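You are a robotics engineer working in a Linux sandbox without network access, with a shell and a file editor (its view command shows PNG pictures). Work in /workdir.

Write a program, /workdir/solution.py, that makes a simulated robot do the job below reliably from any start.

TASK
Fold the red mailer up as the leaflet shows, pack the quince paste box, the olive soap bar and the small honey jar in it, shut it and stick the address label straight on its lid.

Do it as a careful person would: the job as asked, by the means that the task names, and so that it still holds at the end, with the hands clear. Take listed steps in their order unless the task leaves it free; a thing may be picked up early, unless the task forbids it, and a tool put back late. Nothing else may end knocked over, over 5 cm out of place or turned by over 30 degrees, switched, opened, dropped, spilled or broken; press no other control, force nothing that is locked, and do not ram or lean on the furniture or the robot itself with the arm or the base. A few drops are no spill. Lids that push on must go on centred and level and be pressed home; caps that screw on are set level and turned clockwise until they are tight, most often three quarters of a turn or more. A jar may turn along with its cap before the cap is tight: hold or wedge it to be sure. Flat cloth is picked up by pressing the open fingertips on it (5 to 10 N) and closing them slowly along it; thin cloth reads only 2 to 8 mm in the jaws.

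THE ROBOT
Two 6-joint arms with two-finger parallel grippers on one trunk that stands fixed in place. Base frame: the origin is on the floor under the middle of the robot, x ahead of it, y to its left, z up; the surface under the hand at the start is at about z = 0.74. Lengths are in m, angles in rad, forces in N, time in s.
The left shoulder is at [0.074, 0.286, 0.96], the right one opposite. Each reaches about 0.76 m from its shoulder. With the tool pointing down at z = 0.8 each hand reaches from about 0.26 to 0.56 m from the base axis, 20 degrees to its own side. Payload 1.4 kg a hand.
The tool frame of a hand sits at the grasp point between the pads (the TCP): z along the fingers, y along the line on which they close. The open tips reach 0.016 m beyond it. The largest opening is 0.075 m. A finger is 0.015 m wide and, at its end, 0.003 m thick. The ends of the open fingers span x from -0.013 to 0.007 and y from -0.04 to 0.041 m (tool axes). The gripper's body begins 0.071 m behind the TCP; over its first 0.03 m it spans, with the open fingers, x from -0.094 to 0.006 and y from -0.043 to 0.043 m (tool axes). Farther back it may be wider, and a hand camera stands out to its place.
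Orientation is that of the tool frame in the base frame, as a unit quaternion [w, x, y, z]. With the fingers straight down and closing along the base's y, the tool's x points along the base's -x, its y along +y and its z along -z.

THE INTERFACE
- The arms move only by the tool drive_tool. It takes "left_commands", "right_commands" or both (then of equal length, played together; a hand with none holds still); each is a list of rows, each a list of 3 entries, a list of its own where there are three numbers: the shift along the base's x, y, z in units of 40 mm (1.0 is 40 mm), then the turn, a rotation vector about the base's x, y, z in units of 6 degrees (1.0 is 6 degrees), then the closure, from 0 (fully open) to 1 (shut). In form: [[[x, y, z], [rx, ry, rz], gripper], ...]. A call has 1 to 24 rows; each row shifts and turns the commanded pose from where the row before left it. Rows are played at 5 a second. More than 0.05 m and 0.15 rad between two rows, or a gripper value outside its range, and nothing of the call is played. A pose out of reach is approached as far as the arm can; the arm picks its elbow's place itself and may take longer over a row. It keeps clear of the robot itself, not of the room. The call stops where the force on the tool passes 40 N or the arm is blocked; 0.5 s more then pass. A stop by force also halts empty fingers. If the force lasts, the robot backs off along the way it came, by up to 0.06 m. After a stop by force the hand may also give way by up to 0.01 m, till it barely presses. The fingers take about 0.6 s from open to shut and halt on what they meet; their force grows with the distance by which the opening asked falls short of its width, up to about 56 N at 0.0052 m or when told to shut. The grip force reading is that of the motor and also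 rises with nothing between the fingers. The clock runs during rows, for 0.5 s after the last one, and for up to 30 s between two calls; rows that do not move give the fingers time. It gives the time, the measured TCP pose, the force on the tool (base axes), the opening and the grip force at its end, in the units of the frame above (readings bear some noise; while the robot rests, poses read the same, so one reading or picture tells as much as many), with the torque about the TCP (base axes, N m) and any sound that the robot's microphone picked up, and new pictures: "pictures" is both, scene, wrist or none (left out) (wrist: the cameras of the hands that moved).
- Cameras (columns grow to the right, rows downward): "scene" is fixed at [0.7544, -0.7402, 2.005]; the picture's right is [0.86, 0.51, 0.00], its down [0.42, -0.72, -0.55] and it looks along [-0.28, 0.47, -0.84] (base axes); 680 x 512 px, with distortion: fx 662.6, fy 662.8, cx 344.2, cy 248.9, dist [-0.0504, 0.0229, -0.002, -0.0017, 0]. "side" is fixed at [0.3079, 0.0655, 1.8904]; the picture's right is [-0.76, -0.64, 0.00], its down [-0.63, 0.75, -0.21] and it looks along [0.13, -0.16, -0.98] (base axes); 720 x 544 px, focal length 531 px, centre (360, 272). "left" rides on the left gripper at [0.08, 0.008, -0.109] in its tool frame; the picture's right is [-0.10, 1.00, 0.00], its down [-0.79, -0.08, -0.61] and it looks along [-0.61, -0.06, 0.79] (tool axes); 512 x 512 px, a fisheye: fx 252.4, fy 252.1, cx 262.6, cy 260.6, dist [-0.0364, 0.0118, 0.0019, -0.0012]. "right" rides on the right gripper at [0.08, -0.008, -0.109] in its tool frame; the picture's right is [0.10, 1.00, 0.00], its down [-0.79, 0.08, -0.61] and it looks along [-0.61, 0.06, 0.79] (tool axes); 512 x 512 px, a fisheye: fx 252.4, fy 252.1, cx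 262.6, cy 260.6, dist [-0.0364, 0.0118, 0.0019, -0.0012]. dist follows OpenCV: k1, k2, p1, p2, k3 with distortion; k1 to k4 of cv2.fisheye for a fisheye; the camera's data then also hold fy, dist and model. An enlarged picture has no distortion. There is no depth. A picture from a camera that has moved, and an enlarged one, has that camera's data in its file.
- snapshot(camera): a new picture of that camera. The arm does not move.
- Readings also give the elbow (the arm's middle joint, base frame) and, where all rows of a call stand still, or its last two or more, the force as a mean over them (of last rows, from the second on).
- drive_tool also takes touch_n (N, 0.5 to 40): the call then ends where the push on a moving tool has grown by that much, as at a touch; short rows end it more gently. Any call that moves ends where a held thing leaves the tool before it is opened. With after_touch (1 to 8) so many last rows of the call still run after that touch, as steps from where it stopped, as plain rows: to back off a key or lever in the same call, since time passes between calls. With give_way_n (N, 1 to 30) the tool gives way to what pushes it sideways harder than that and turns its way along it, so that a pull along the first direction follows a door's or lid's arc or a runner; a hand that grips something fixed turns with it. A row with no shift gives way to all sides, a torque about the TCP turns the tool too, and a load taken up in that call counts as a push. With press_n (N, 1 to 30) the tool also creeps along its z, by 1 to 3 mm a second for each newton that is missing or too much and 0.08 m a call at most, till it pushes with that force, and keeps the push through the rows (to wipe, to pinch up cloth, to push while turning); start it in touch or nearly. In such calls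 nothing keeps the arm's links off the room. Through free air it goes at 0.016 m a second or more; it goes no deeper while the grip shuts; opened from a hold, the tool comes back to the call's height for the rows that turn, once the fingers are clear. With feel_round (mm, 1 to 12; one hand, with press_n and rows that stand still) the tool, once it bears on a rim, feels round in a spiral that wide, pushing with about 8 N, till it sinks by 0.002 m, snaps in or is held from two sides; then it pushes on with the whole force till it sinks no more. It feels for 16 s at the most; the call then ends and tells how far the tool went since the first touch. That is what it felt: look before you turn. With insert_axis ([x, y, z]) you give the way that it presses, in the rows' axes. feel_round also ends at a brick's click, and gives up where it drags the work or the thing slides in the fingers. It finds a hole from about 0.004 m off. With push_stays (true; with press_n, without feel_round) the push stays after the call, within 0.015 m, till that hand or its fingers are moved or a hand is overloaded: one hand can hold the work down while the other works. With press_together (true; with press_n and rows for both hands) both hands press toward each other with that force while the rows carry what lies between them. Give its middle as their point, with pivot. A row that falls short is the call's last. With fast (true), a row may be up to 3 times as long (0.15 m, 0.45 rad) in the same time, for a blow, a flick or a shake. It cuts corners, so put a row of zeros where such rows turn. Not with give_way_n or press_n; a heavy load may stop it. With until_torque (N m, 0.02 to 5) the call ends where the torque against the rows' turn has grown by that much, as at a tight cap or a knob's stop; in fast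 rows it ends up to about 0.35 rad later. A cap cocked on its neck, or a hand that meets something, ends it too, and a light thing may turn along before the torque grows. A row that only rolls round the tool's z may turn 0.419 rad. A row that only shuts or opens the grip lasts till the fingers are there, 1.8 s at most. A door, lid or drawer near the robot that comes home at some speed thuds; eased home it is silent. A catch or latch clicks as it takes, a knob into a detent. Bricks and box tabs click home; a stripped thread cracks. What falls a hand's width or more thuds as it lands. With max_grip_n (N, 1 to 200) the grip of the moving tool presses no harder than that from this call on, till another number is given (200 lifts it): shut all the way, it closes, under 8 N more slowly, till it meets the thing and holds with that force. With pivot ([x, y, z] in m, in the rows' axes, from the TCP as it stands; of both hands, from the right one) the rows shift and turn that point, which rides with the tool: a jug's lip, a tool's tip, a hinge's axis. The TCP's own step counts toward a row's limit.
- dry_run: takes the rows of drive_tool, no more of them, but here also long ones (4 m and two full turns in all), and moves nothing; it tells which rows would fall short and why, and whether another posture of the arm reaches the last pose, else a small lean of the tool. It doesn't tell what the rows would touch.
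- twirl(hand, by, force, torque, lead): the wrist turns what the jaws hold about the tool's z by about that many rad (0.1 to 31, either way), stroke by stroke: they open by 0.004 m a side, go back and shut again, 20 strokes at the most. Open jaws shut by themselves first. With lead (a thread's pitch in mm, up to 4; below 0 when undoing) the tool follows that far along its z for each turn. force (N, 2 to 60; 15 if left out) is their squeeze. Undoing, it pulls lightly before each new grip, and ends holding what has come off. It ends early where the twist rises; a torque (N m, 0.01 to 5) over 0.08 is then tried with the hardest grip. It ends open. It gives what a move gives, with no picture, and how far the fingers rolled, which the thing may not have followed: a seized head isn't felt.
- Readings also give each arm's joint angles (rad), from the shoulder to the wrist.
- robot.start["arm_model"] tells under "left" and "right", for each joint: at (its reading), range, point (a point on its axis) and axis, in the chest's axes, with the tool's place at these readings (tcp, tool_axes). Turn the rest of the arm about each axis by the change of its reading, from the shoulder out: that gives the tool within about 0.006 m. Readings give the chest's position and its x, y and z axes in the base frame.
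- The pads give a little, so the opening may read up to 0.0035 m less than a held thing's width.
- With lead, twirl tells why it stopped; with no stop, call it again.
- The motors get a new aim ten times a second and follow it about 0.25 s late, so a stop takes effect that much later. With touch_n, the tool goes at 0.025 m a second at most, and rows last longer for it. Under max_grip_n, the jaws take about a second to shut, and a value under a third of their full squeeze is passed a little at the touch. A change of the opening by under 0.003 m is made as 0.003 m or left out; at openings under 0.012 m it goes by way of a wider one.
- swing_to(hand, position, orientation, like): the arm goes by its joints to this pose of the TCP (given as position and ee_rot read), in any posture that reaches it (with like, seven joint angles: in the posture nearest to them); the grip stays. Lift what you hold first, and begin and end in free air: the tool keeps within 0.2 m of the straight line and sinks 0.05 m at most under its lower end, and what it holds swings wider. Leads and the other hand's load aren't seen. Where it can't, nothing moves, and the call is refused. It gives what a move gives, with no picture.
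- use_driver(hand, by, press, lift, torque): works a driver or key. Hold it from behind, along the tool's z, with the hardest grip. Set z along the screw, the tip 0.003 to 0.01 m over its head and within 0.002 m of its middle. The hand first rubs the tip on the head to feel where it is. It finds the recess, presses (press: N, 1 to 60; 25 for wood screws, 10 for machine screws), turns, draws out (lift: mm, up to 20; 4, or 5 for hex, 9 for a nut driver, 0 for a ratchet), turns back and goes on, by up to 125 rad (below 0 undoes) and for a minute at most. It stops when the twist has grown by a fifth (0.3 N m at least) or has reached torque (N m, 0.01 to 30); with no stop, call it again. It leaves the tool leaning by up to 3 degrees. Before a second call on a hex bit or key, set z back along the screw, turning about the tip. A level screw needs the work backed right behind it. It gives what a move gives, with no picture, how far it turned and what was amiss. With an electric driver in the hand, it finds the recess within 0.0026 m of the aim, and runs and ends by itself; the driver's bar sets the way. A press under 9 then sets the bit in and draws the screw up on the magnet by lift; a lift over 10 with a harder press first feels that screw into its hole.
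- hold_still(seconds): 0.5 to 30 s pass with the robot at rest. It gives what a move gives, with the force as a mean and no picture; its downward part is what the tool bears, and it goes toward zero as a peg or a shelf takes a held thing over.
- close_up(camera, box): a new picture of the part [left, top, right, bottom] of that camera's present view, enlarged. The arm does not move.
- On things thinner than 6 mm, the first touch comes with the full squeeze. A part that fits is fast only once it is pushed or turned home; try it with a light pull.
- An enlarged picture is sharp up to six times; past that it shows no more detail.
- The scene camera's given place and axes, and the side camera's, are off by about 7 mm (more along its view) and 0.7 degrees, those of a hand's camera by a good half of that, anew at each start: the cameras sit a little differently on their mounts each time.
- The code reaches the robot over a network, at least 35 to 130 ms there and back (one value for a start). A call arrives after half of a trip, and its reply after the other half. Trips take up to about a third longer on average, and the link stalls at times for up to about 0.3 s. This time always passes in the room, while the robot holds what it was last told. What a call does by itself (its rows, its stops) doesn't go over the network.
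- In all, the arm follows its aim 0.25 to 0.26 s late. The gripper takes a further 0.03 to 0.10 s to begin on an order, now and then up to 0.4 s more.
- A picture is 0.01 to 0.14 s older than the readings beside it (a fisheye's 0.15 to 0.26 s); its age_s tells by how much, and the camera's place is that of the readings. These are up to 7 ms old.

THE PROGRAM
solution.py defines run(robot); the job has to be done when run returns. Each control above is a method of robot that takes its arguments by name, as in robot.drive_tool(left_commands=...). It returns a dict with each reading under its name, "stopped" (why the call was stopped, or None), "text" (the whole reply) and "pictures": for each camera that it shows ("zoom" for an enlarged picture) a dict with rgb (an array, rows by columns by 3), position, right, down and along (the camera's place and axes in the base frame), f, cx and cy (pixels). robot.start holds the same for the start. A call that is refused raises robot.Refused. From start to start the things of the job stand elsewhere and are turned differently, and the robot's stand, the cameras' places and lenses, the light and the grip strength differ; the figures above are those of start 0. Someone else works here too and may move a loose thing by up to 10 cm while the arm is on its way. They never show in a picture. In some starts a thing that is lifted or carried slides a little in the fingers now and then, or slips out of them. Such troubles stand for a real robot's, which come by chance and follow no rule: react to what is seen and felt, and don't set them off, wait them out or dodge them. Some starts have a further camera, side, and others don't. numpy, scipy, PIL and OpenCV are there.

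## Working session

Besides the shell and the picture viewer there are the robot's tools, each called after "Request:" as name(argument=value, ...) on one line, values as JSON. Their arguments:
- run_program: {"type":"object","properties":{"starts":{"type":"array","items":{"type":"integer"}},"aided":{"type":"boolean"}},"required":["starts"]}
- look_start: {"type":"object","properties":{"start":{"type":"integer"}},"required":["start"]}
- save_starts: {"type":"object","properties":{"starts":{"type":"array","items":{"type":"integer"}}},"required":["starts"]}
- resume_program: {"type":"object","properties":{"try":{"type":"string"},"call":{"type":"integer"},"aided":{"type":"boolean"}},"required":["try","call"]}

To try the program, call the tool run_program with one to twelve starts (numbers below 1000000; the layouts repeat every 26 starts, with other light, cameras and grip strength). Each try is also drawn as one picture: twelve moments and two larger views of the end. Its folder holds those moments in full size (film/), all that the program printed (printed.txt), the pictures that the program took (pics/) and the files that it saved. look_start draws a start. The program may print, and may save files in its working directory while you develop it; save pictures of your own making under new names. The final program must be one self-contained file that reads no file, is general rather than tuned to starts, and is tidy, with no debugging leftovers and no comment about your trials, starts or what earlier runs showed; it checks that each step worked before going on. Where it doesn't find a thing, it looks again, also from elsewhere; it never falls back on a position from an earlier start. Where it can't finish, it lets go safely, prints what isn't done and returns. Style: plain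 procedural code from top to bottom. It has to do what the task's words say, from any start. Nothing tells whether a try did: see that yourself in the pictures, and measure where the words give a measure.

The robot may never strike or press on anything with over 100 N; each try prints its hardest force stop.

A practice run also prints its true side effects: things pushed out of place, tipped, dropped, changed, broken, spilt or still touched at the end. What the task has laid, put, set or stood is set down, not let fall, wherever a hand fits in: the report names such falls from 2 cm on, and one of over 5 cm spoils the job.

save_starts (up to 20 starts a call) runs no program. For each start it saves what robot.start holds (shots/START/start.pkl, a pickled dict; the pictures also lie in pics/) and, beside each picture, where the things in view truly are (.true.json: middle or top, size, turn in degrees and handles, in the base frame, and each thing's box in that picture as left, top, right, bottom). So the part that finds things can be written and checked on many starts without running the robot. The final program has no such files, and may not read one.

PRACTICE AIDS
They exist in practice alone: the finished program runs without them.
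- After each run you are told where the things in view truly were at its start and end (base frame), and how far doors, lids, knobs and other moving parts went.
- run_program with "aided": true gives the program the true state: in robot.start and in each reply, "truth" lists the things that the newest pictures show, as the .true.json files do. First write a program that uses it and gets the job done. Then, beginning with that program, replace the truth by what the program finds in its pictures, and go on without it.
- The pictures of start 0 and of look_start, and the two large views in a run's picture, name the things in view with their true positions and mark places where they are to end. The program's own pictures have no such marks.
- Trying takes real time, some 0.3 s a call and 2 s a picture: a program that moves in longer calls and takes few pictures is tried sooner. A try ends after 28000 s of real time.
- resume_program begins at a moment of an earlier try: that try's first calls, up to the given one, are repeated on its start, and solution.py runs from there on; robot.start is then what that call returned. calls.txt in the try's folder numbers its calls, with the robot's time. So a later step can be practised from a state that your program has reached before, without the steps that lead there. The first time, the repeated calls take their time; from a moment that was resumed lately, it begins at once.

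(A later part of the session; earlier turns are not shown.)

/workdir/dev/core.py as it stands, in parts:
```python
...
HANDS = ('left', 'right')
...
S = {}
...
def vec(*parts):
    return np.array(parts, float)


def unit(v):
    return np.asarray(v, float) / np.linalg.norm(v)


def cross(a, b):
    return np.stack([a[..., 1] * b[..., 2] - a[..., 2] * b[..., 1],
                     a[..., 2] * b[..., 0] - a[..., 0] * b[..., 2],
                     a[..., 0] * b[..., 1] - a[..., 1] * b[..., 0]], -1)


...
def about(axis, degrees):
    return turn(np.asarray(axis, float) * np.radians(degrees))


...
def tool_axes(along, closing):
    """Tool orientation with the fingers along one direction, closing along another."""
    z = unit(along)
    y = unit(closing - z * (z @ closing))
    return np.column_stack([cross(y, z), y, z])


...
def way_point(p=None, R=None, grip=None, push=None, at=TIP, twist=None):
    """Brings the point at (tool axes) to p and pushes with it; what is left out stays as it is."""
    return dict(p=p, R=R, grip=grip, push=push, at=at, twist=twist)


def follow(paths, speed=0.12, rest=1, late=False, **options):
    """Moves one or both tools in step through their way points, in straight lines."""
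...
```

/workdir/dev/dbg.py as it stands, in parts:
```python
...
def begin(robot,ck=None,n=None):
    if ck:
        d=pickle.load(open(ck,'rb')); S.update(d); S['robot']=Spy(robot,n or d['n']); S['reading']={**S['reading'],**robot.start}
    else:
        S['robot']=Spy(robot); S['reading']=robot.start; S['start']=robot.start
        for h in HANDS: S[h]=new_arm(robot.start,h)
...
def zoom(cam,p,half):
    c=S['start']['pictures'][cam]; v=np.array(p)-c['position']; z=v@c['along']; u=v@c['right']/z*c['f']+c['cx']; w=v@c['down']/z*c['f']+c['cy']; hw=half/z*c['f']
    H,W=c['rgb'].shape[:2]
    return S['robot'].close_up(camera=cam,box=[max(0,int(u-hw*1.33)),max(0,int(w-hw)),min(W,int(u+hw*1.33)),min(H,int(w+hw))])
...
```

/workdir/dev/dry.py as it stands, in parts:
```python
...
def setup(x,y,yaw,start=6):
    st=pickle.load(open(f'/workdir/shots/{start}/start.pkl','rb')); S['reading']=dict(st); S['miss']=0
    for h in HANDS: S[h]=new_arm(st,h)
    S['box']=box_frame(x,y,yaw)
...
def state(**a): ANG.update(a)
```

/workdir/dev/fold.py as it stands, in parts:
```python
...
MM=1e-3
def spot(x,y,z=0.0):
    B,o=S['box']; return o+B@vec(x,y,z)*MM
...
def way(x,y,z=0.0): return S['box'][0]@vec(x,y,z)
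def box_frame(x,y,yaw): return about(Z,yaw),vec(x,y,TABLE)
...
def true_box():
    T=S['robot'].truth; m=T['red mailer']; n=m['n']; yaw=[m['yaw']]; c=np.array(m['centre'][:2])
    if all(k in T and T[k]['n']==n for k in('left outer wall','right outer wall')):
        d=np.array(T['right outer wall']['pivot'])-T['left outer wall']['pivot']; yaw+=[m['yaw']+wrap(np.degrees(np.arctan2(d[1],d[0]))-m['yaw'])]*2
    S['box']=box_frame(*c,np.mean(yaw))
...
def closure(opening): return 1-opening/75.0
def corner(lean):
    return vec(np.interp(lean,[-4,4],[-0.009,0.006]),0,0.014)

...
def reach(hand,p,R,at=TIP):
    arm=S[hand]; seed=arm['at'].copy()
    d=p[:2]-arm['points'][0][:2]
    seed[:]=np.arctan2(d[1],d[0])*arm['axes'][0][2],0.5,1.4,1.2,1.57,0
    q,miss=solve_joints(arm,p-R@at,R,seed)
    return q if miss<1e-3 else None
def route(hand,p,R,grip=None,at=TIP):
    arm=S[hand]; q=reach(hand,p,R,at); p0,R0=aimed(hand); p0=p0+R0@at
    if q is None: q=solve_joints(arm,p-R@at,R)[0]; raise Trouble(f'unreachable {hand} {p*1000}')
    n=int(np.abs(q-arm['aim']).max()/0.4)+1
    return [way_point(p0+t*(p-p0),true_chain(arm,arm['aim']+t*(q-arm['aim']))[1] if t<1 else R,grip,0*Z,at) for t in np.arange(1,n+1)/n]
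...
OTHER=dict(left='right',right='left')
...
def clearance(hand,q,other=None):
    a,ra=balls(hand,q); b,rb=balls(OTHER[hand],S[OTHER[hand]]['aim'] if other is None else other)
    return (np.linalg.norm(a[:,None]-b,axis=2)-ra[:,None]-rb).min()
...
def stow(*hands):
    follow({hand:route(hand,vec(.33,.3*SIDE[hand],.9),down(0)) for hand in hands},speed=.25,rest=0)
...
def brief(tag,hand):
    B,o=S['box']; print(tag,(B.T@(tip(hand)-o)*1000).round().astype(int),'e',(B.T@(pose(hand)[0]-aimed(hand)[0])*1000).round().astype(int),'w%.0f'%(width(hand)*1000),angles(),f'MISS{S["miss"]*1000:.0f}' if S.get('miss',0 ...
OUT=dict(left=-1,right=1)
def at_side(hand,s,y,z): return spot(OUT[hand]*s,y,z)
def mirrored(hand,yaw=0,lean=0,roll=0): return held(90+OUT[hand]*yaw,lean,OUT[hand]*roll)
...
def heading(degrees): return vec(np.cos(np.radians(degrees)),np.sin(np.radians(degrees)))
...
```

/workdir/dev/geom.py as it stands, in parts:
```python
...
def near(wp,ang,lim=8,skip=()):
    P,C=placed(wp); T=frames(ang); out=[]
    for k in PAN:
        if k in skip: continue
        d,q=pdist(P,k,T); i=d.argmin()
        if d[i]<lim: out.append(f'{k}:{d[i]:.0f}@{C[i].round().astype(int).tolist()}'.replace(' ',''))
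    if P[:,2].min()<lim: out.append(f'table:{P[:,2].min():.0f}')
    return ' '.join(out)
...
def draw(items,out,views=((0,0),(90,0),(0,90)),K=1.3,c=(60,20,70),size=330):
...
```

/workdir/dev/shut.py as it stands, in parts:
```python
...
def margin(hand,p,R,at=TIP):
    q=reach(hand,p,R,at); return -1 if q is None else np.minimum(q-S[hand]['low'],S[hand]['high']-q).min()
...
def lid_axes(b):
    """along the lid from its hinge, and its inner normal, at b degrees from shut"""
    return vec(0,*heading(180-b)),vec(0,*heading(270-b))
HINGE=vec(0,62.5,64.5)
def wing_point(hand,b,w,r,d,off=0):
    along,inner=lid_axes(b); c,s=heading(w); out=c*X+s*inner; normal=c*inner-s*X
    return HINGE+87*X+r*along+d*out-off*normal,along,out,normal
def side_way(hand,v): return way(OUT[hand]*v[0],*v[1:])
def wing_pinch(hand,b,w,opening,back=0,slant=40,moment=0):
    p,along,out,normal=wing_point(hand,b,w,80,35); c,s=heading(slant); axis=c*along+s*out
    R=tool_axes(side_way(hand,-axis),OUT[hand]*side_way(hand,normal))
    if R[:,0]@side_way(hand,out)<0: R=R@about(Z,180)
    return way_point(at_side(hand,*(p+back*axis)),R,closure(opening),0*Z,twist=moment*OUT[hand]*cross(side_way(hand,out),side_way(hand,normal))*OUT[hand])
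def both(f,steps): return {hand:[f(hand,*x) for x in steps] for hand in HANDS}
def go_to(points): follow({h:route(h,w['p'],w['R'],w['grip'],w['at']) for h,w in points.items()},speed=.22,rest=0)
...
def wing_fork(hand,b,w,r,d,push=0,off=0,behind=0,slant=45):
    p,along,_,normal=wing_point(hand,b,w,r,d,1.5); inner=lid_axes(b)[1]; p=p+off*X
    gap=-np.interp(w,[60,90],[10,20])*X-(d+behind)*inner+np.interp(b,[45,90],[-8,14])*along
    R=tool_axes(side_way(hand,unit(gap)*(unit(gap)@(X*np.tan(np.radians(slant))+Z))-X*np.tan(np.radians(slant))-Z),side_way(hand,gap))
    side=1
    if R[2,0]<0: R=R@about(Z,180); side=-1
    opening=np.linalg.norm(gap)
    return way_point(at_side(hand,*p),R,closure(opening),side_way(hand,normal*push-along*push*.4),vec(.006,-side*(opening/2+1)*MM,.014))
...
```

```bash
cd /workdir; cat > solution.py <<'EOF'
import sys
sys.path.insert(0,'/workdir/dev')
from shut import *
@main
def run(robot):
    begin(robot,'/workdir/runs/064_start6/ck_n.pkl'); true_box()
    go_to({h:wing_fork(h,85,58,86,40,0,35,18) for h in HANDS}); brief('at','left')
    for x in [(85,58,86,40,0,15,18),(85,58,86,40,0,6,18),(85,58,86,40,0,0,18),(85,65,86,40,0,0,18),(85,72,86,40,0,0,18)]:
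        follow(both(wing_fork,[x]),speed=.07); w=wing_fork('left',*x); B,o=S['box']; print((B.T@(tip('left',w['at'])-o)*1000).round(),end=' '); brief('wings','left')
        if x[5]==0 and x[1]==58: S['robot'].snapshot(camera='left'); zoom('scene',spot(-90,40,140),.12)
EOF
```

```text
(no output)
```

Request:
resume_program(try="064_start6", call=297, aided=true)

```text
start 6: the program ran to its end; ended at 628 s after 9 calls; force stops 0; side effects: fp box right dust is still touched; fp box left dust is still touched; picture: runs/065_start6/film.png
truly, at the start (base frame, m): red mailer middle [0.38, -0.051, 0.741], turned -84.0 degrees; quince paste box middle [0.555, 0.309, 0.749], turned 170.0 degrees; red mailer inside top [0.384, -0.051, 0.743], turned -84.0 degrees; olive soap bar middle [0.338, 0.341, 0.749], turned 68.0 degrees; small honey jar middle [0.404, -0.472, 0.759], turned -104.0 degrees; address label middle [0.532, -0.446, 0.815], turned -114.0 degrees; red mailer left front ear middle [0.276, 0.062, 0.741], turned to -0.0 degrees (shut 90.0, open 0.0); red mailer right inner wall middle [0.4, -0.249, 0.741], turned to 0.0 degrees (shut 90.0, open 0.0); red mailer right wall top middle [0.397, -0.215, 0.741], turned to 0.0 degrees (shut 90.0, open 0.0); red mailer right outer wall middle [0.393, -0.18, 0.741], turned to 0.0 degrees (shut 90.0, open 0.0); red mailer right front ear middle [0.301, -0.182, 0.741], turned to -0.0 degrees (shut 90.0, open 0.0); red mailer left outer wall middle [0.367, 0.078, 0.741], turned to 0.0 degrees (shut 90.0, open 0.0); red mailer left wall top middle [0.363, 0.113, 0.741], turned to 0.0 degrees (shut 90.0, open 0.0); red mailer left inner wall middle [0.36, 0.147, 0.741], turned to 0.0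 degrees (shut 90.0, open 0.0); red mailer front wall middle [0.288, -0.06, 0.741], turned to 0.0 degrees (shut 90.0, open 0.0); red mailer right back ear middle [0.484, -0.163, 0.741], turned to 0.0 degrees (shut 90.0, open 0.0)
truly, at the end (base frame, m): red mailer middle [0.4, 0.033, 0.741], turned -94.0 degrees; quince paste box middle [0.403, 0.077, 0.752], turned 177.0 degrees; red mailer inside top [0.404, 0.033, 0.743], turned -94.0 degrees; olive soap bar middle [0.378, 0.006, 0.752], turned -92.0 degrees; small honey jar middle [0.43, -0.011, 0.762], turned -84.0 degrees; address label middle [0.532, -0.446, 0.815], turned -114.0 degrees; red mailer left lid wing middle [0.434, 0.13, 0.86], turned to 60.7 degrees (shut 90.0, open 0.0); red mailer right lid wing middle [0.422, -0.066, 0.86], turned to 64.1 degrees (shut 90.0, open 0.0); red mailer right wall top middle [0.394, -0.062, 0.804], turned to 92.7 degrees (shut 90.0, open 0.0); red mailer left wall top middle [0.406, 0.128, 0.804], turned to 92.3 degrees (shut 90.0, open 0.0); red mailer lid middle [0.448, 0.03, 0.863], turned to 10.0 degrees (shut 90.0, open 0.0); red mailer tuck flap middle [0.414, 0.032, 0.938], turned to 44.8 degrees (shut 90.0, open 0.0); red mailer right back ear middle [0.427, -0.064, 0.771], turned to 89.6 degrees (shut 90.0, open 0.0); red mailer left outer wall middle [0.406, 0.132, 0.773], turned to 89.6 degrees (shut 90.0, open 0.0); red mailer right outer wall middle [0.394, -0.065, 0.773], turned to 89.6 degrees (shut 90.0, open 0.0); red mailer left inner wall middle [0.405, 0.124, 0.773], turned to 87.1 degrees (shut 90.0, open 0.0)
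truly, parts that move: red mailer left front ear turns from 90 (shut) to 0 (open) degrees: -0 at the start, -0 to -0 on the way, -0 at the end; red mailer right inner wall turns from 90 (shut) to 0 (open) degrees: 0 at the start, 0 to 86.7 on the way, 86.7 at the end; red mailer right wall top turns from 90 (shut) to 0 (open) degrees: 0 at the start, 0 to 92.7 on the way, 92.7 at the end; red mailer right outer wall turns from 90 (shut) to 0 (open) degrees: 0 at the start, 0 to 89.6 on the way, 89.6 at the end; red mailer right front ear turns from 90 (shut) to 0 (open) degrees: -0 at the start, -0 to 89.5 on the way, 89.5 at the end; red mailer left outer wall turns from 90 (shut) to 0 (open) degrees: 0 at the start, 0 to 89.6 on the way, 89.6 at the end; red mailer left wall top turns from 90 (shut) to 0 (open) degrees: 0 at the start, 0 to 92.3 on the way, 92.3 at the end; red mailer left inner wall turns from 90 (shut) to 0 (open) degrees: 0 at the start, 0 to 88 on the way, 87.1 at the end
at [-144   53  151] e [ 0 -1  1] w60 B=91 rf=90 LO=90 LT=92 LI=87 RO=90 RT=93 RI=87 lid=7 lw=55 rw=54 tk=45 box[400, 33, 741] y-94 t0 
[-123.   20.  145.] wings [-123   52  147] e [ 2 -2 -3] w60 B=91 rf=90 LO=90 LT=92 LI=87 RO=90 RT=93 RI=87 lid=7 lw=55 rw=54 tk=45 box[400, 33, 741] y-94 t0 
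[-114.   20.  145.] wings [-114   52  147] e [ 1 -2 -3] w60 B=91 rf=90 LO=90 LT=92 LI=87 RO=90 RT=93 RI=87 lid=7 lw=55 rw=54 tk=45 box[400, 33, 741] y-94 t0 
[-109.   20.  144.] wings [-109   52  147] e [ 1 -1 -4] w60 B=91 rf=90 LO=90 LT=92 LI=87 RO=90 RT=93 RI=87 lid=7 lw=56 rw=56 tk=45 box[400, 33, 741] y-94 t0 
[-106.   20.  146.] wings [-105   52  149] e [-1  1 -2] w60 rb=90 LO=90 LT=92 LI=87 RO=90 RT=93 lid=9 lw=57 rw=59 tk=45 box[400, 33, 741] y-94 t0 
[-102.   20.  148.] wings [-100   52  151] e [-1  3  1] w60 rb=90 LO=90 LT=92 LI=87 RO=90 RT=93 lid=10 lw=61 rw=64 tk=45 box[400, 33, 741] y-94 t0 
== ck z call 306 t=628.1 real=12
```

```bash
cd /workdir; python - <<'EOF'
s=open('dev/shut.py').read()
s=s.replace("def wing_pinch(hand,b,w,opening,back=0,slant=40,moment=0):\n    p,along,out,normal=wing_point(hand,b,w,80,35)","def wing_pinch(hand,b,w,opening,back=0,slant=40,moment=0,r=80,d=35):\n    p,along,out,normal=wing_point(hand,b,w,r,d)")
open('dev/shut.py','w').write(s)
EOF
cat > dev/d6.py <<'EOF'
from dry import *
import shut, geom
from shut import *
setup(.41,.03,-90); base=dict(F=90,B=90,tk=13,lf=90,lb=90,rf=90,rb=90,LO=90,LT=90,LI=90,RO=90,RT=90,RI=90)
for (bx,by) in((.41,0.0),(.41,.06),(.44,.0)):
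  for slant in(40,50,60):
    r=[]
    for b,w in[(92,0),(88,45),(88,90),(88,120),(88,135),(88,150),(78,150),(88,160)]:
        S['box']=box_frame(bx,by,-90); m=[]
        for h in HANDS:
            wp=wing_pinch(h,b,w,0,0,slant,0,82,38); m.append(f"{np.degrees(margin(h,wp['p'],wp['R'],wp['at'])):.0f}")
        S['box']=box_frame(0,0,0); r.append(','.join(m)+' '+(geom.near(wing_pinch('left',b,w,3,0,slant,0,82,38),dict(base,lid=90-b,lw=w),lim=4,skip=['lw']) if by==0 and bx<.42 else ''))
    print(bx,by,slant,' | '.join(r))
EOF
cd dev; python d6.py
```

```text
0.41 0.0 40 32,32  | 55,55  | 59,59  | 45,45 tk:-1@[-70,-15,-44] | 25,25 tk:-1@[-67,-8,-43] | 3,3 tk:-1@[-38,-19,-47] | 5,5 tk:-1@[-18,-35,-71] | -57,-57 lid:-1@[-29,-10,-11] tk:-1@[-12,-21,-53]
0.41 0.0 50 36,36  | 44,44  | 49,49  | 38,38  | 24,24 tk:0@[-71,-18,-46] | -57,-57 tk:-1@[-59,-17,-55] | -57,-57 tk:-1@[-31,-43,-92] | -57,-57 lid:2@[-29,-10,-11] tk:-1@[-40,-13,-40]
0.41 0.0 60 28,28  | 34,34  | 40,40  | 28,28  | 18,18  | -57,-57 tk:-1@[-46,-43,-81] | -57,-57 tk:-1@[-46,-43,-81] | -57,-57 lid:-1@[6,-40,-71] tk:-1@[-38,-20,-52]
0.41 0.06 40 25,36  | 52,62  | 50,60  | 51,34  | 37,10  | 17,-57  | 13,-57  | 4,-57 
0.41 0.06 50 25,40  | 42,50  | 40,53  | 41,37  | 35,6  | 11,-57  | 4,-57  | -57,-57 
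0.41 0.06 60 23,30  | 32,39  | 30,46  | 31,27  | 26,-57  | 2,-57  | -57,-57  | -57,-57 
0.44 0.0 40 26,26  | 63,63  | 65,65  | 45,45  | 24,24  | -57,-57  | 9,9  | -57,-57 
0.44 0.0 50 30,30  | 51,51  | 54,54  | 39,39  | 24,24  | -57,-57  | -57,-57  | -57,-57 
0.44 0.0 60 28,28  | 41,41  | 45,45  | 29,29  | 22,22  | -57,-57  | -57,-57  | -57,-57 
```

```bash
cd /workdir; python - <<'EOF'
s=open('dev/shut.py').read()
s=s[:s.index('def wing_pinch')]+'''def flap_pinch(hand,p,out,normal,aside,slant,opening,back,twist,press=0):
    """Fingers on both faces of a flap, coming in over its free edge and slanted toward one side."""
    c,s=heading(slant); axis=c*out+s*aside
    R=tool_axes(side_way(hand,-axis),side_way(hand,normal))
    if R[:,0]@side_way(hand,s*out-c*aside)*(1 if aside[0]>.99 and slant>60 else -1)<0: R=R@about(Z,180)
    return way_point(at_side(hand,*(p+back*axis)),R,closure(opening),-press*Z,twist=twist)
def go_to(points): follow({h:route(h,w['p'],w['R'],w['grip'],w['at']) for h,w in points.items()},speed=.22,rest=0)
def wing_pinch(hand,b,w,opening,back=0,moment=0,slant=50,r=82,d=38):
    p,along,out,normal=wing_point(hand,b,w,r,d); c,s=heading(slant); axis=c*along+s*out
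    R=tool_axes(side_way(hand,-axis),side_way(hand,normal))
    if R[:,0]@side_way(hand,out)<0: R=R@about(Z,180)
    return way_point(at_side(hand,*(p+back*out)),R,closure(opening),0*Z,twist=moment*cross(side_way(hand,out),side_way(hand,normal)))
def front_pinch(hand,z,opening,press=0,s=50):
    return way_point(at_side(hand,s,-61.5,z),mirrored(hand,90,40),closure(opening),-press*Z,corner(40))
def hold_front(hand):
    go_to({hand:front_pinch(hand,105,40)}); follow({hand:[front_pinch(hand,44,40)]},speed=.1)
    follow({hand:[front_pinch(hand,44,0)]},rest=3); follow({hand:[front_pinch(hand,44,0,8)]}); brief('hold',hand)
def leave_front(hand):
    follow({hand:[front_pinch(hand,44,0),front_pinch(hand,44,35),front_pinch(hand,100,35),front_pinch(hand,130,35,s=190)]},speed=.15,rest=0)
def crease_wing(hand):
    W=lambda *a,**k: wing_pinch(hand,*a,**k)
    go_to({hand:W(80,20,55,120)}); go_to({hand:W(92,0,55,45)})
    follow({hand:[W(92,0,55)]},speed=.08); follow({hand:[W(92,0,0)]},rest=3); brief('pinch',hand)
    follow({hand:[W(88,w,0,0,.2) for w in(15,30,50,70,90,110,125,135)]},speed=.18,rest=20); brief('turned',hand)
    follow({hand:[W(88,w,0) for w in (115,95,80)]},speed=.18,rest=0)
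    follow({hand:[W(90,80,30),W(90,80,30,45),W(90,50,30,90)]},speed=.15,rest=0); brief('off',hand)
def tuck_pinch(hand,b,t,opening,back=0,slant=70,moment=0,press=0,a=38,x=55):
    hinge=HINGE+119.7*lid_axes(b)[0]; out,normal=lid_axes(b-t); c,s=heading(slant); axis=c*out+s*X
    R=tool_axes(side_way(hand,-axis),side_way(hand,normal))
    if R[:,0]@side_way(hand,s*out-c*X)<0: R=R@about(Z,180)
    return way_point(at_side(hand,*(hinge+a*out+x*X+back*axis)),R,closure(opening),-press*Z,twist=moment*way(1,0))
def crease_tuck():
    T=lambda *a,**k: tuck_pinch('left',*a,**k)
    go_to({'left':T(92,13,50,75)}); follow({'left':[T(92,13,50)]},speed=.08); follow({'left':[T(92,13,0)]},rest=3); brief('pinch','left')
    follow({'left':[T(92,t,0,moment=.25,press=3) for t in(30,50,68,84)]},speed=.15,rest=12); brief('turned','left')
    follow({'left':[T(80,62,0,press=3),T(66,50,0,press=3)]},speed=.15,rest=2); brief('lowered','left')
    follow({'left':[T(55,45,0,press=3),T(45,38,0,press=3)]},speed=.1,rest=8); brief('lowered','left')
    follow({'left':[T(66,46,0),T(66,46,30),T(66,46,30,70)]},speed=.15,rest=0); brief('off','left')
def tuck_fork(hand,b,t,a,c,behind=0,off=0,push=0,back=0,slant=55,x=45):
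    along,inner=lid_axes(b); out,normal=lid_axes(b-t); hinge=HINGE+119.7*along+x*X
    p=hinge+a*out-(1.5+off)*normal; gap=hinge-c*along-(1.5+behind)*inner-p; up=cross(X,unit(gap)); co,s=heading(slant); axis=co*up+s*X
    R=tool_axes(side_way(hand,-axis),side_way(hand,gap)); side=1
    if R[2,0]>0: R=R@about(Z,180); side=-1
    opening=np.linalg.norm(gap)
    return way_point(at_side(hand,*(p+back*axis)),R,closure(opening),side_way(hand,push*normal),vec(.006,-side*opening/2*MM,.014))
'''
open('dev/shut.py','w').write(s)
EOF
cat > dev/d4.py <<'EOF'
from dry import *
import shut, geom
from shut import *
setup(.43,.0,-90); base=dict(F=90,B=90,lf=90,lb=90,rf=90,rb=90,LO=90,LT=90,LI=90,RO=90,RT=90,RI=90,lw=85,rw=85)
items=[]
for x in[(66,46,40,12,12,12,0,50),(66,46,40,12,12,0),(66,70,40,18,10),(64,92,38,26,5),(62,112,36,32),(40,112,36,32),(22,110,30,32)]:
    b,t=x[:2]; ang=dict(base,lid=90-b,tk=t); S['box']=box_frame(.43,.0,-90)
    m=[np.degrees(margin(h,*[tuck_fork(h,*x)[k] for k in('p','R','at')])) for h in HANDS]
    S['box']=box_frame(0,0,0); wp=tuck_fork('right',*x); print(b,t,np.round(m),round(75*(1-wp['grip'])),geom.near(wp,ang)); items.append(([wp],ang))
geom.draw([items[i] for i in(1,3,4,6)],'/workdir/pics/g.png',c=(90,0,120),K=.9,size=300,views=((0,0),(90,0)))
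for n in('brief','settle'): setattr(shut,n,lambda *a,**k:None)
setup(.43,0,-90); state(**base); state(lid=-3,tk=13,lw=0,rw=0); LIM[0]=14
stow(*HANDS); hold_front('right'); crease_wing('left'); state(lw=80); leave_front('right'); hold_front('left'); crease_wing('right'); state(rw=80); leave_front('left'); SKIP.add('tk'); crease_tuck()
EOF
cd dev; python d4.py | grep -v "n[0-9]* $"
```

```text
66 46 [-57. -57.] 59 
66 46 [26. 26.] 58 tk:0@[6,29,14]
66 70 [34. 34.] 59 tk:-0@[6,29,14]
64 92 [36. 36.] 52 lid:6@[6,-26,14] tk:-1@[6,26,14]
62 112 [37. 37.] 41 lid:1@[6,-20,14] tk:-1@[6,20,14]
40 112 [44. 44.] 41 lid:1@[6,-20,14] tk:-1@[6,20,14]
22 110 [32. 32.] 38 lid:0@[6,-19,14] tk:-1@[6,19,14]
hold_front:44 r n1 F=-1#0@-9,0,13
hold_front:44 r n2 F=-1#0@-9,0,13
crease_wing:50 l n1 lw=-1#0@6,0,12
crease_wing:51 l n20 lw=1#0@-1,7,-4 arms=-31#19
crease_wing:52 l n8 arms=-10#0
leave_front:46 r n10 F=-1#0@6,-1,-8
hold_front:44 l n1 F=-1#0@-9,0,13
hold_front:44 l n2 F=-1#0@-9,0,13
crease_wing:50 r n1 rw=-1#0@6,0,12
crease_wing:51 r n20 rw=1#0@-1,-7,-4 arms=-31#19
crease_wing:52 r n8 arms=-10#0
leave_front:46 l n10 F=-1#0@6,1,-8
crease_tuck:62 l n12 lw=6#11@-34,9,-16
crease_tuck:63 l n3 lw=9#0@-34,9,-16
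crease_tuck:64 l n4 miss=-5#3
```

View /workdir/pics/g.png

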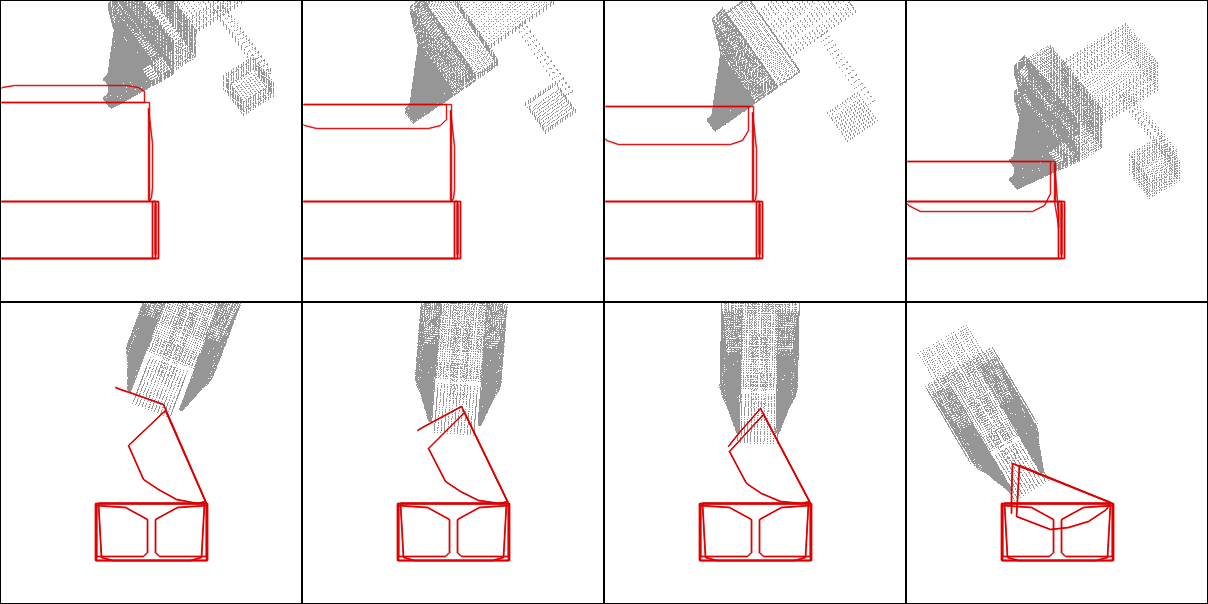

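```bash
cd /workdir; python - <<'EOF'
s=open('dev/shut.py').read()
a=s.index('def flap_pinch'); b=s.index('def go_to'); s=s[:a]+s[b:]
a=s.index('def front_pinch'); b=s.index('def crease_wing(hand)'); s=s[:a]+s[b:]
a=s.index('def crease_tuck'); b=s.index('def tuck_fork')
s=s[:a]+'''def hold_tuck(hand):
    T=lambda *a,**k: tuck_pinch(hand,*a,**k)
    go_to({hand:T(85,25,50,x=160)}); follow({hand:[T(92,13,50,x=120),T(92,13,50)]},speed=.1); follow({hand:[T(92,13,0)]},rest=3)
    follow({hand:[T(90,10,0,press=3)]}); brief('hold',hand)
def leave_tuck(hand,b,t):
    T=lambda *a,**k: tuck_pinch(hand,*a,**k)
    follow({hand:[T(b,t,0),T(b,t,35),T(b,t,35,x=150)]},speed=.15,rest=0); brief('off',hand)
def crease_tuck(hand):
    T=lambda *a,**k: tuck_pinch(hand,*a,**k)
    follow({hand:[T(92,t,0,moment=.25,press=3) for t in(30,50,68,84)]},speed=.15,rest=12); brief('turned',hand)
    follow({hand:[T(80,62,0,press=3),T(66,50,0,press=3)]},speed=.15,rest=2); brief('lowered',hand)
    follow({hand:[T(55,42,0,press=3),T(45,33,0,press=3)]},speed=.1,rest=8); brief('lowered',hand)
    leave_tuck(hand,66,46)
'''+s[b:]+'''def shut_lid(hand):
    K=lambda *a,**k: tuck_fork(hand,*a,**k)
    go_to({hand:K(66,46,40,12,14,14,x=140)}); follow({hand:[K(66,46,40,12,14,14)]},speed=.1)
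    for x in[(66,46,40,12,12),(66,70,40,18,10,0,2),(64,92,38,26,5,0,2),(62,112,36,32,0,0,1),(42,112,36,32),(22,110,30,32,0,0)]:
        follow({hand:[K(*x)]},speed=.06,late=True); brief('tuck',hand)
'''
open('dev/shut.py','w').write(s)
EOF
cat > dev/d4.py <<'EOF'
from dry import *
import shut, geom
from shut import *
base=dict(F=90,B=90,lf=90,lb=90,rf=90,rb=90,LO=90,LT=90,LI=90,RO=90,RT=90,RI=90,lw=85,rw=85)
for n in('brief','settle'): setattr(shut,n,lambda *a,**k:None)
setup(float(sys.argv[1]),float(sys.argv[2]),-90); state(**base); state(lid=-1,tk=11,lw=0,rw=0); LIM[0]=14
stow(*HANDS); hold_tuck('right'); crease_wing('left'); state(lw=80); leave_tuck('right',92,13); hold_tuck('left'); crease_wing('right'); state(rw=80);  SKIP.update(['tk','lid']); crease_tuck('left'); shut_lid('left')
EOF
cd dev; python d4.py .42 0 | grep -v "n[0-9]* $"
```

```text
hold_tuck:48 r n1 lid=14#0@-39,-5,-21 tk=-1#0@-13,-2,3 rw=6#0@-87,-12,-51
hold_tuck:49 r n1 tk=-1#0@6,1,11 rw=7#0@-89,-2,-52
crease_wing:37 l n1 lw=-1#0@3,-2,8
crease_wing:38 l n20 lw=-1#0@-2,5,4 tk=12#19@-72,-15,-45
leave_tuck:52 r n6 lid=13#0@-40,-4,-22 tk=-1#0@1,-2,14 rw=5#0@-89,-11,-52
hold_tuck:48 l n1 lid=14#0@-39,5,-21 tk=-1#0@-13,2,3
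hold_tuck:49 l n1 tk=-1#0@6,-1,11
crease_wing:37 r n1 rw=-1#0@3,2,8
crease_wing:38 r n20 rw=-1#0@-2,-5,4 tk=12#19@-72,15,-45
crease_tuck:55 l n12 lw=6#11@-34,9,-16
crease_tuck:56 l n3 lw=9#0@-34,9,-16
crease_tuck:57 l n4 miss=-3#3Traceback (most recent call last):
  File "/workdir/dev/d4.py", line 7, in <module>
    stow(*HANDS); hold_tuck('right'); crease_wing('left'); state(lw=80); leave_tuck('right',92,13); hold_tuck('left'); crease_wing('right'); state(rw=80);  SKIP.update(['tk','lid']); crease_tuck('left'); shut_lid('left')
                                                                                                                                                                                                            ~~~~~~~~^^^^^^^^
  File "/workdir/dev/shut.py", line 68, in shut_lid
    go_to({hand:K(66,46,40,12,14,14,x=140)}); follow({hand:[K(66,46,40,12,14,14)]},speed=.1)
    ~~~~~^^^^^^^^^^^^^^^^^^^^^^^^^^^^^^^^^^^
  File "/workdir/dev/shut.py", line 28, in go_to
    def go_to(points): follow({h:route(h,w['p'],w['R'],w['grip'],w['at']) for h,w in points.items()},speed=.22,rest=0)
                                 ~~~~~^^^^^^^^^^^^^^^^^^^^^^^^^^^^^^^^^^^
  File "/workdir/dev/fold.py", line 66, in route
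    if q is None: q=solve_joints(arm,p-R@at,R)[0]; raise Trouble(f'unreachable {hand} {p*1000}')
                                                   ^^^^^^^^^^^^^^^^^^^^^^^^^^^^^^^^^^^^^^^^^^^^^
core.Trouble: unreachable left [401.5 140.  942.1]
```

```bash
cd /workdir; python - <<'EOF'
s=open('dev/shut.py').read()
a=s.index('def shut_lid')
s=s[:a]+'''def shut_lid(hand):
    K=lambda *a,**k: tuck_fork(hand,*a,**k)
    go_to({hand:K(68,46,40,-18,22,14,x=125)}); follow({hand:[K(68,46,40,-18,22,14)]},speed=.1)
    for x in[(60,48,40,0,18),(60,70,40,16,10,0,2),(60,92,38,26,5,0,2),(58,112,36,32,0,0,1),(42,112,36,32),(22,110,30,32,0,0)]:
        follow({hand:[K(*x)]},speed=.06,late=True); brief('tuck',hand)
'''
s=s.replace("T(55,42,0,press=3),T(45,33,0,press=3)","T(55,41,0,press=3),T(46,31,0,press=3)").replace("back=0,slant=55,x=45","back=0,slant=60,x=45")
open('dev/shut.py','w').write(s)
EOF
cd dev; for p in ".42 0" ".43 .03" ".40 -.03"; do echo $p; python d4.py $p 2>&1| grep -E "miss|arms|cam|Troub|shut_lid.*="; done; cd ..; cat > solution.py <<'EOF'
import sys
sys.path.insert(0,'/workdir/dev')
from shut import *
@main
def run(robot):
    begin(robot,'/workdir/runs/061_start6/ck_l.pkl'); true_box()
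    hold_tuck('right'); crease_wing('left'); leave_tuck('right',92,13); true_box()
    hold_tuck('left'); crease_wing('right'); true_box(); stow('right'); ck('m'); crease_tuck('left'); true_box(); ck('n'); shut_lid('left'); ck('o')
EOF
```

```text
.42 0
shut_lid:70 l n2 lw=6#1@6,41,-34
shut_lid:70 l n2 lw=0#1@6,38,-40
shut_lid:70 l n6 lw=1#0@6,35,-40
shut_lid:70 l n5 lw=10#0@6,37,-46
.43 .03
hold_tuck:48 r n9 miss=-2#8
hold_tuck:48 r n1 tk=-1#0@6,-2,10 rw=7#0@-87,-12,-51 miss=-2#0
hold_tuck:49 r n1 tk=-1#0@-9,1,11 rw=8#0@-89,-2,-52 miss=-2#0
leave_tuck:52 r n6 lid=13#0@-40,-4,-22 tk=-1#0@1,-2,14 rw=5#0@-89,-11,-52 miss=-2#1
shut_lid:70 l n2 lw=6#1@6,41,-34
shut_lid:70 l n2 lw=0#1@6,38,-40
shut_lid:70 l n6 lw=1#0@6,35,-40
shut_lid:70 l n5 lw=10#0@6,37,-46
.40 -.03
hold_tuck:48 l n9 miss=-3#8
hold_tuck:48 l n1 tk=-1#0@6,2,10 miss=-3#0
hold_tuck:49 l n1 tk=-1#0@-9,-1,11 miss=-4#0
crease_tuck:55 l n12 miss=-2#0 lw=6#11@-34,9,-16
crease_tuck:57 l n3 miss=-3#2
shut_lid:70 l n2 lw=6#1@6,41,-34
shut_lid:70 l n2 lw=0#1@6,38,-40
shut_lid:70 l n6 lw=1#0@6,35,-40
shut_lid:70 l n5 lw=10#0@6,37,-46
```

Request:
resume_program(try="061_start6", call=280, aided=true)

```text
start 6: the program ran to its end; ended at 620 s after 20 calls; force stops 0; side effects: fp box flap is still touched; picture: runs/066_start6/film.png
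truly, at the start (base frame, m): red mailer middle [0.38, -0.051, 0.741], turned -84.0 degrees; quince paste box middle [0.555, 0.309, 0.749], turned 170.0 degrees; red mailer inside top [0.384, -0.051, 0.743], turned -84.0 degrees; olive soap bar middle [0.338, 0.341, 0.749], turned 68.0 degrees; small honey jar middle [0.404, -0.472, 0.759], turned -104.0 degrees; address label middle [0.532, -0.446, 0.815], turned -114.0 degrees; red mailer left front ear middle [0.276, 0.062, 0.741], turned to -0.0 degrees (shut 90.0, open 0.0); red mailer right inner wall middle [0.4, -0.249, 0.741], turned to 0.0 degrees (shut 90.0, open 0.0); red mailer right wall top middle [0.397, -0.215, 0.741], turned to 0.0 degrees (shut 90.0, open 0.0); red mailer right outer wall middle [0.393, -0.18, 0.741], turned to 0.0 degrees (shut 90.0, open 0.0); red mailer right front ear middle [0.301, -0.182, 0.741], turned to -0.0 degrees (shut 90.0, open 0.0); red mailer left outer wall middle [0.367, 0.078, 0.741], turned to 0.0 degrees (shut 90.0, open 0.0); red mailer left wall top middle [0.363, 0.113, 0.741], turned to 0.0 degrees (shut 90.0, open 0.0); red mailer left inner wall middle [0.36, 0.147, 0.741], turned to 0.0 degrees (shut 90.0, open 0.0); red mailer front wall middle [0.288, -0.06, 0.741], turned to 0.0 degrees (shut 90.0, open 0.0); red mailer right back ear middle [0.484, -0.163, 0.741], turned to 0.0 degrees (shut 90.0, open 0.0)
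truly, at the end (base frame, m): red mailer middle [0.414, 0.026, 0.741], turned -82.0 degrees; quince paste box middle [0.405, 0.071, 0.752], turned -172.0 degrees; red mailer inside top [0.418, 0.027, 0.743], turned -82.0 degrees; olive soap bar middle [0.395, -0.003, 0.752], turned -82.0 degrees; address label middle [0.532, -0.446, 0.815], turned -114.0 degrees; red mailer tuck flap middle [0.474, 0.035, 0.952], turned to 13.3 degrees (shut 90.0, open 0.0); red mailer left lid wing middle [0.442, 0.127, 0.866], turned to 67.1 degrees (shut 90.0, open 0.0); red mailer lid middle [0.477, 0.035, 0.864], turned to -3.5 degrees (shut 90.0, open 0.0); red mailer right lid wing middle [0.492, -0.074, 0.865], turned to 0.1 degrees (shut 90.0, open 0.0); red mailer right wall top middle [0.428, -0.068, 0.804], turned to 92.6 degrees (shut 90.0, open 0.0); red mailer left wall top middle [0.401, 0.121, 0.804], turned to 91.3 degrees (shut 90.0, open 0.0); red mailer right outer wall middle [0.428, -0.071, 0.773], turned to 89.6 degrees (shut 90.0, open 0.0); red mailer right inner wall middle [0.427, -0.064, 0.773], turned to 86.7 degrees (shut 90.0, open 0.0); red mailer right front ear middle [0.394, -0.073, 0.772], turned to 89.5 degrees (shut 90.0, open 0.0); red mailer left inner wall middle [0.401, 0.117, 0.773], turned to 88.0 degrees (shut 90.0, open 0.0); red mailer left outer wall middle [0.4, 0.124, 0.773], turned to 89.6 degrees (shut 90.0, open 0.0)
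truly, parts that move: red mailer left front ear turns from 90 (shut) to 0 (open) degrees: -0 at the start, -0 to -0 on the way, -0 at the end; red mailer right inner wall turns from 90 (shut) to 0 (open) degrees: 0 at the start, 0 to 86.7 on the way, 86.7 at the end; red mailer right wall top turns from 90 (shut) to 0 (open) degrees: 0 at the start, 0 to 92.7 on the way, 92.6 at the end; red mailer right outer wall turns from 90 (shut) to 0 (open) degrees: 0 at the start, 0 to 89.6 on the way, 89.6 at the end; red mailer right front ear turns from 90 (shut) to 0 (open) degrees: -0 at the start, -0 to 89.5 on the way, 89.5 at the end; red mailer left outer wall turns from 90 (shut) to 0 (open) degrees: 0 at the start, 0 to 89.6 on the way, 89.6 at the end; red mailer left wall top turns from 90 (shut) to 0 (open) degrees: 0 at the start, 0 to 91.4 on the way, 91.3 at the end; red mailer left inner wall turns from 90 (shut) to 0 (open) degrees: 0 at the start, 0 to 88 on the way, 88 at the end
hold [ 58  55 211] e [  3   0 -10] w0 B=90 rf=90 LO=90 LT=91 LI=88 RO=90 RT=93 RI=87 lid=-8 tk=13 box[406, 31, 741] y-90 t0 MISS6
pinch [-125   65  143] e [ 0  0 -4] w2 B=90 rf=90 LO=90 LT=91 LI=88 RO=90 RT=93 RI=87 lid=-2 lw=-3 tk=13 box[406, 31, 741] y-90 t0 
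turned [-62  29 142] e [-2 -4 -3] w2 F=90 B=91 LO=90 LT=91 LI=88 RT=93 RI=87 lid=-1 lw=124 tk=12 box[412, 19, 742] y-82 t0 
off [-173  -33  142] e [-3  2 -4] w30 B=91 rf=90 LO=90 LT=91 LI=88 RO=90 RT=93 RI=87 lid=-6 lw=67 tk=13 box[416, 24, 741] y-79 t0 
off [149  65 221] e [-1  5 -1] w35 F=90 rf=90 LO=90 LT=91 LI=88 RO=90 RT=93 RI=87 lid=-6 lw=67 tk=13 box[416, 24, 741] y-79 t0 MISS6
hold [-56  60 220] e [ 0  5 -2] w2 B=91 rf=90 LO=90 LT=91 LI=88 RO=90 RT=93 RI=87 lid=-4 lw=67 tk=14 box[414, 26, 742] y-82 t0 MISS7
  File "solution.py", line 8, in run
    hold_tuck('left'); crease_wing('right'); true_box(); stow('right'); ck('m'); crease_tuck('left'); true_box(); ck('n'); shut_lid('left'); ck('o')
                       ~~~~~~~~~~~^^^^^^^^^
  File "/workdir/dev/shut.py", line 36, in crease_wing
    go_to({hand:W(80,20,55,120)}); go_to({hand:W(92,0,55,45)})
                                   ~~~~~^^^^^^^^^^^^^^^^^^^^^^
 Trouble('unreachable right [ 512.3 -130.6  886.5]')
== ck z call 300 t=620.2 real=77
```

```bash
cd /workdir/dev; cat > d6.py <<'EOF'
from dry import *
import shut, geom
from shut import *
setup(.41,.03,-90); base=dict(F=90,B=90,tk=13,lf=90,lb=90,rf=90,rb=90,LO=90,LT=90,LI=90,RO=90,RT=90,RI=90)
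def Q(h,w): return reach(h,w['p'],w['R'],w['at'])
cands={}
for s,z,lean in[(50,44,40),(45,50,60),(40,52,68)]:
    cands[f'front{lean}']=lambda h,s=s,z=z,lean=lean: way_point(at_side(h,s,-61.5,z),mirrored(h,90*0-90*-1*0+90,lean),1,0*Z,corner(lean))
for roll,lean,yaw in[(50,10,0),(60,0,0),(60,0,-20),(60,0,20)]:
    cands[f'side{roll},{lean},{yaw}']=lambda h,roll=roll,lean=lean,yaw=yaw: way_point(at_side(h,84,-25,59),mirrored(h,yaw,lean,roll),closure(45),0*Z,corner(lean)-OUT[h]*-22.5*MM*Y)
for k,f in cands.items():
    r=[]
    for by in(-.02,0,.03):
        S['box']=box_frame(.42,by,-90)
        for h in HANDS:
            o=OTHER[h]; qo=Q(o,f(o))
            r.append('x' if qo is None else '/'.join('x' if (q:=Q(h,wing_pinch(h,88,135,0,slant=sl))) is None else f'{clearance(h,q,qo)*1000:.0f}' for sl in(42,50)))
    S['box']=box_frame(0,0,0)
    print(k,r,geom.near(f('right'),dict(base,rw=80),lim=6),'|',geom.near(f('right'),dict(base,rw=0),lim=6))
EOF
python d6.py
```

```text
front40 ['-16/-23', '-16/-23', '-16/-23', '-16/-23', '-16/-23', '-16/-23'] F:-2@[-9,0,9] | F:-2@[-9,0,9]
front60 ['19/9', '19/9', '19/9', '19/9', '19/9', '19/9'] F:-2@[-2,0,13] | F:-2@[-2,0,13]
front68 ['29/18', '29/18', '29/18', '29/18', '29/18', '29/18'] F:-2@[1,0,13] | F:-2@[1,0,13]
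side50,10,0 ['96/90', '96/90', '96/90', '96/90', '96/90', '96/90'] RO:4@[3,22,1] RT:-0@[-4,22,5] RI:-0@[-8,22,8] | rw:-1@[-94,40,-55] RO:4@[3,22,1] RT:-0@[-4,22,5] RI:-0@[-8,22,8]
side60,0,0 ['105/98', '105/98', '105/98', '105/98', '105/98', '105/98'] rf:4@[6,22,5] RO:2@[-18,22,0] RT:-1@[-14,22,3] RI:-1@[-8,22,5] | rf:4@[6,22,5] rw:-1@[-88,42,-53] RO:2@[-18,22,0] RT:-1@[-14,22,3] RI:-1@[-8,22,5]
side60,0,-20 ['105/98', '105/98', '105/98', '105/98', '105/98', '105/98'] rf:5@[-2,22,5] RO:0@[-14,22,3] RT:-1@[-7,22,3] RI:-1@[-6,22,7] | rf:5@[-2,22,5] RO:0@[-14,22,3] RT:-1@[-7,22,3] RI:-1@[-6,22,7]
side60,0,20 ['100/94', '100/94', '100/94', '100/94', '100/94', '100/94'] rf:3@[6,22,8] rw:2@[-46,34,-27] RO:1@[6,22,2] RT:-1@[6,24,5] RI:-1@[3,22,7] | rf:3@[6,22,8] rw:-1@[-68,32,-71] RO:1@[6,22,2] RT:-1@[6,24,5] RI:-1@[3,22,7]
```

```bash
cd /workdir; python - <<'EOF'
s=open('dev/shut.py').read()
s=s.replace("def crease_wing(hand):",'''def rim_point(hand,s,z,push=(0,0)):
    return way_point(at_side(hand,s,-28,z),mirrored(hand,0,18,55),closure(40),way(OUT[hand]*push[0],0,push[1]),corner(18)+OUT[hand]*20*MM*Y)
def hold_rim(hand):
    go_to({hand:rim_point(hand,150,110)}); follow({hand:[rim_point(hand,90,95),rim_point(hand,86,66),rim_point(hand,82,60),rim_point(hand,82,60,(0,-16))]},speed=.1); brief('hold',hand)
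def leave_rim(hand):
    follow({hand:[rim_point(hand,83,61),rim_point(hand,100,85),rim_point(hand,170,110)]},speed=.15,rest=0)
def crease_wing(hand):''')
s=s.replace("go_to({hand:W(80,20,55,120)}); go_to({hand:W(92,0,55,45)})","go_to({hand:W(70,20,55,80)}); go_to({hand:W(92,0,55,33)})")
s=s.replace("W(90,50,30,90)","W(85,55,30,80)")
open('dev/shut.py','w').write(s)
EOF
cat > dev/d4.py <<'EOF'
from dry import *
import shut, geom
from shut import *
base=dict(F=90,B=90,lf=90,lb=90,rf=90,rb=90,LO=90,LT=90,LI=90,RO=90,RT=90,RI=90,lw=85,rw=85)
for n in('brief','settle'): setattr(shut,n,lambda *a,**k:None)
setup(float(sys.argv[1]),float(sys.argv[2]),float(sys.argv[3])); state(**base); state(lid=-5,tk=13,lw=0,rw=0); LIM[0]=14
stow(*HANDS); hold_rim('right'); crease_wing('left'); state(lw=80); leave_rim('right'); hold_rim('left'); crease_wing('right'); state(rw=80); leave_rim('left'); stow('right'); hold_tuck('left');  SKIP.update(['tk','lid']); crease_tuck('left'); shut_lid('left')
EOF
cd dev; python d4.py .405 .03 -92 2>&1 | grep "=" | grep -v shut_lid;  for p in ".42 0.01 -85" ".42 .04 -95" ".40 0.01 -95" ".42 .04 -85"; do echo $p; python d4.py $p 2>&1| grep -E "miss|arms|cam|Troub"; done; cd ..; cat > solution.py <<'EOF'
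import sys
sys.path.insert(0,'/workdir/dev')
from shut import *
@main
def run(robot):
    begin(robot,'/workdir/runs/061_start6/ck_l.pkl'); true_box()
    hold_rim('right'); true_box(); crease_wing('left'); leave_rim('right'); true_box()
    hold_rim('left'); true_box(); crease_wing('right'); leave_rim('left'); true_box(); stow('right'); ck('m'); hold_tuck('left'); crease_tuck('left'); true_box(); ck('n'); shut_lid('left'); ck('o')
EOF
```

```text
hold_rim:37 r n10 RO=5#6@-1,20,0 rf=7#6@6,20,5 RT=1#6@-2,20,5 RI=1#6@-4,20,8
crease_wing:43 l n1 lw=-1#0@1,3,8
crease_wing:44 l n20 lw=4#0@-1,7,-4
leave_rim:39 r n7 rf=7#2@6,20,5 RO=5#0@6,-20,12 RT=1#2@-2,20,5 RI=1#2@-4,20,8
hold_rim:37 l n10 LO=5#6@-1,-20,0 lf=7#6@6,-20,5 LT=1#6@-2,-20,5 LI=1#6@-4,-20,8
crease_wing:43 r n1 rw=-1#0@1,-3,8
crease_wing:44 r n20 rw=4#0@-2,-7,-4
leave_rim:39 l n7 lf=6#2@6,-20,5 LO=4#2@-11,-20,3 LT=0#2@-10,-20,6 LI=1#2@-6,-20,8
hold_tuck:54 l n1 tk=-1#0@-4,-7,-5
hold_tuck:55 l n1 tk=1#0@-15,-8,-10
crease_tuck:61 l n12 lw=7#11@-34,9,-16
crease_tuck:62 l n3 lw=10#0@-35,10,-19
.42 0.01 -85
hold_tuck:54 l n9 miss=-2#8
hold_tuck:54 l n1 tk=-1#0@-17,-6,0 miss=-2#0
hold_tuck:55 l n1 tk=0#0@-20,-7,-7 miss=-2#0
crease_tuck:63 l n3 miss=-4#2
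.42 .04 -95
.40 0.01 -95
stow:119 r n8 cam=11#1
.42 .04 -85
crease_tuck:63 l n3 miss=-3#2
```

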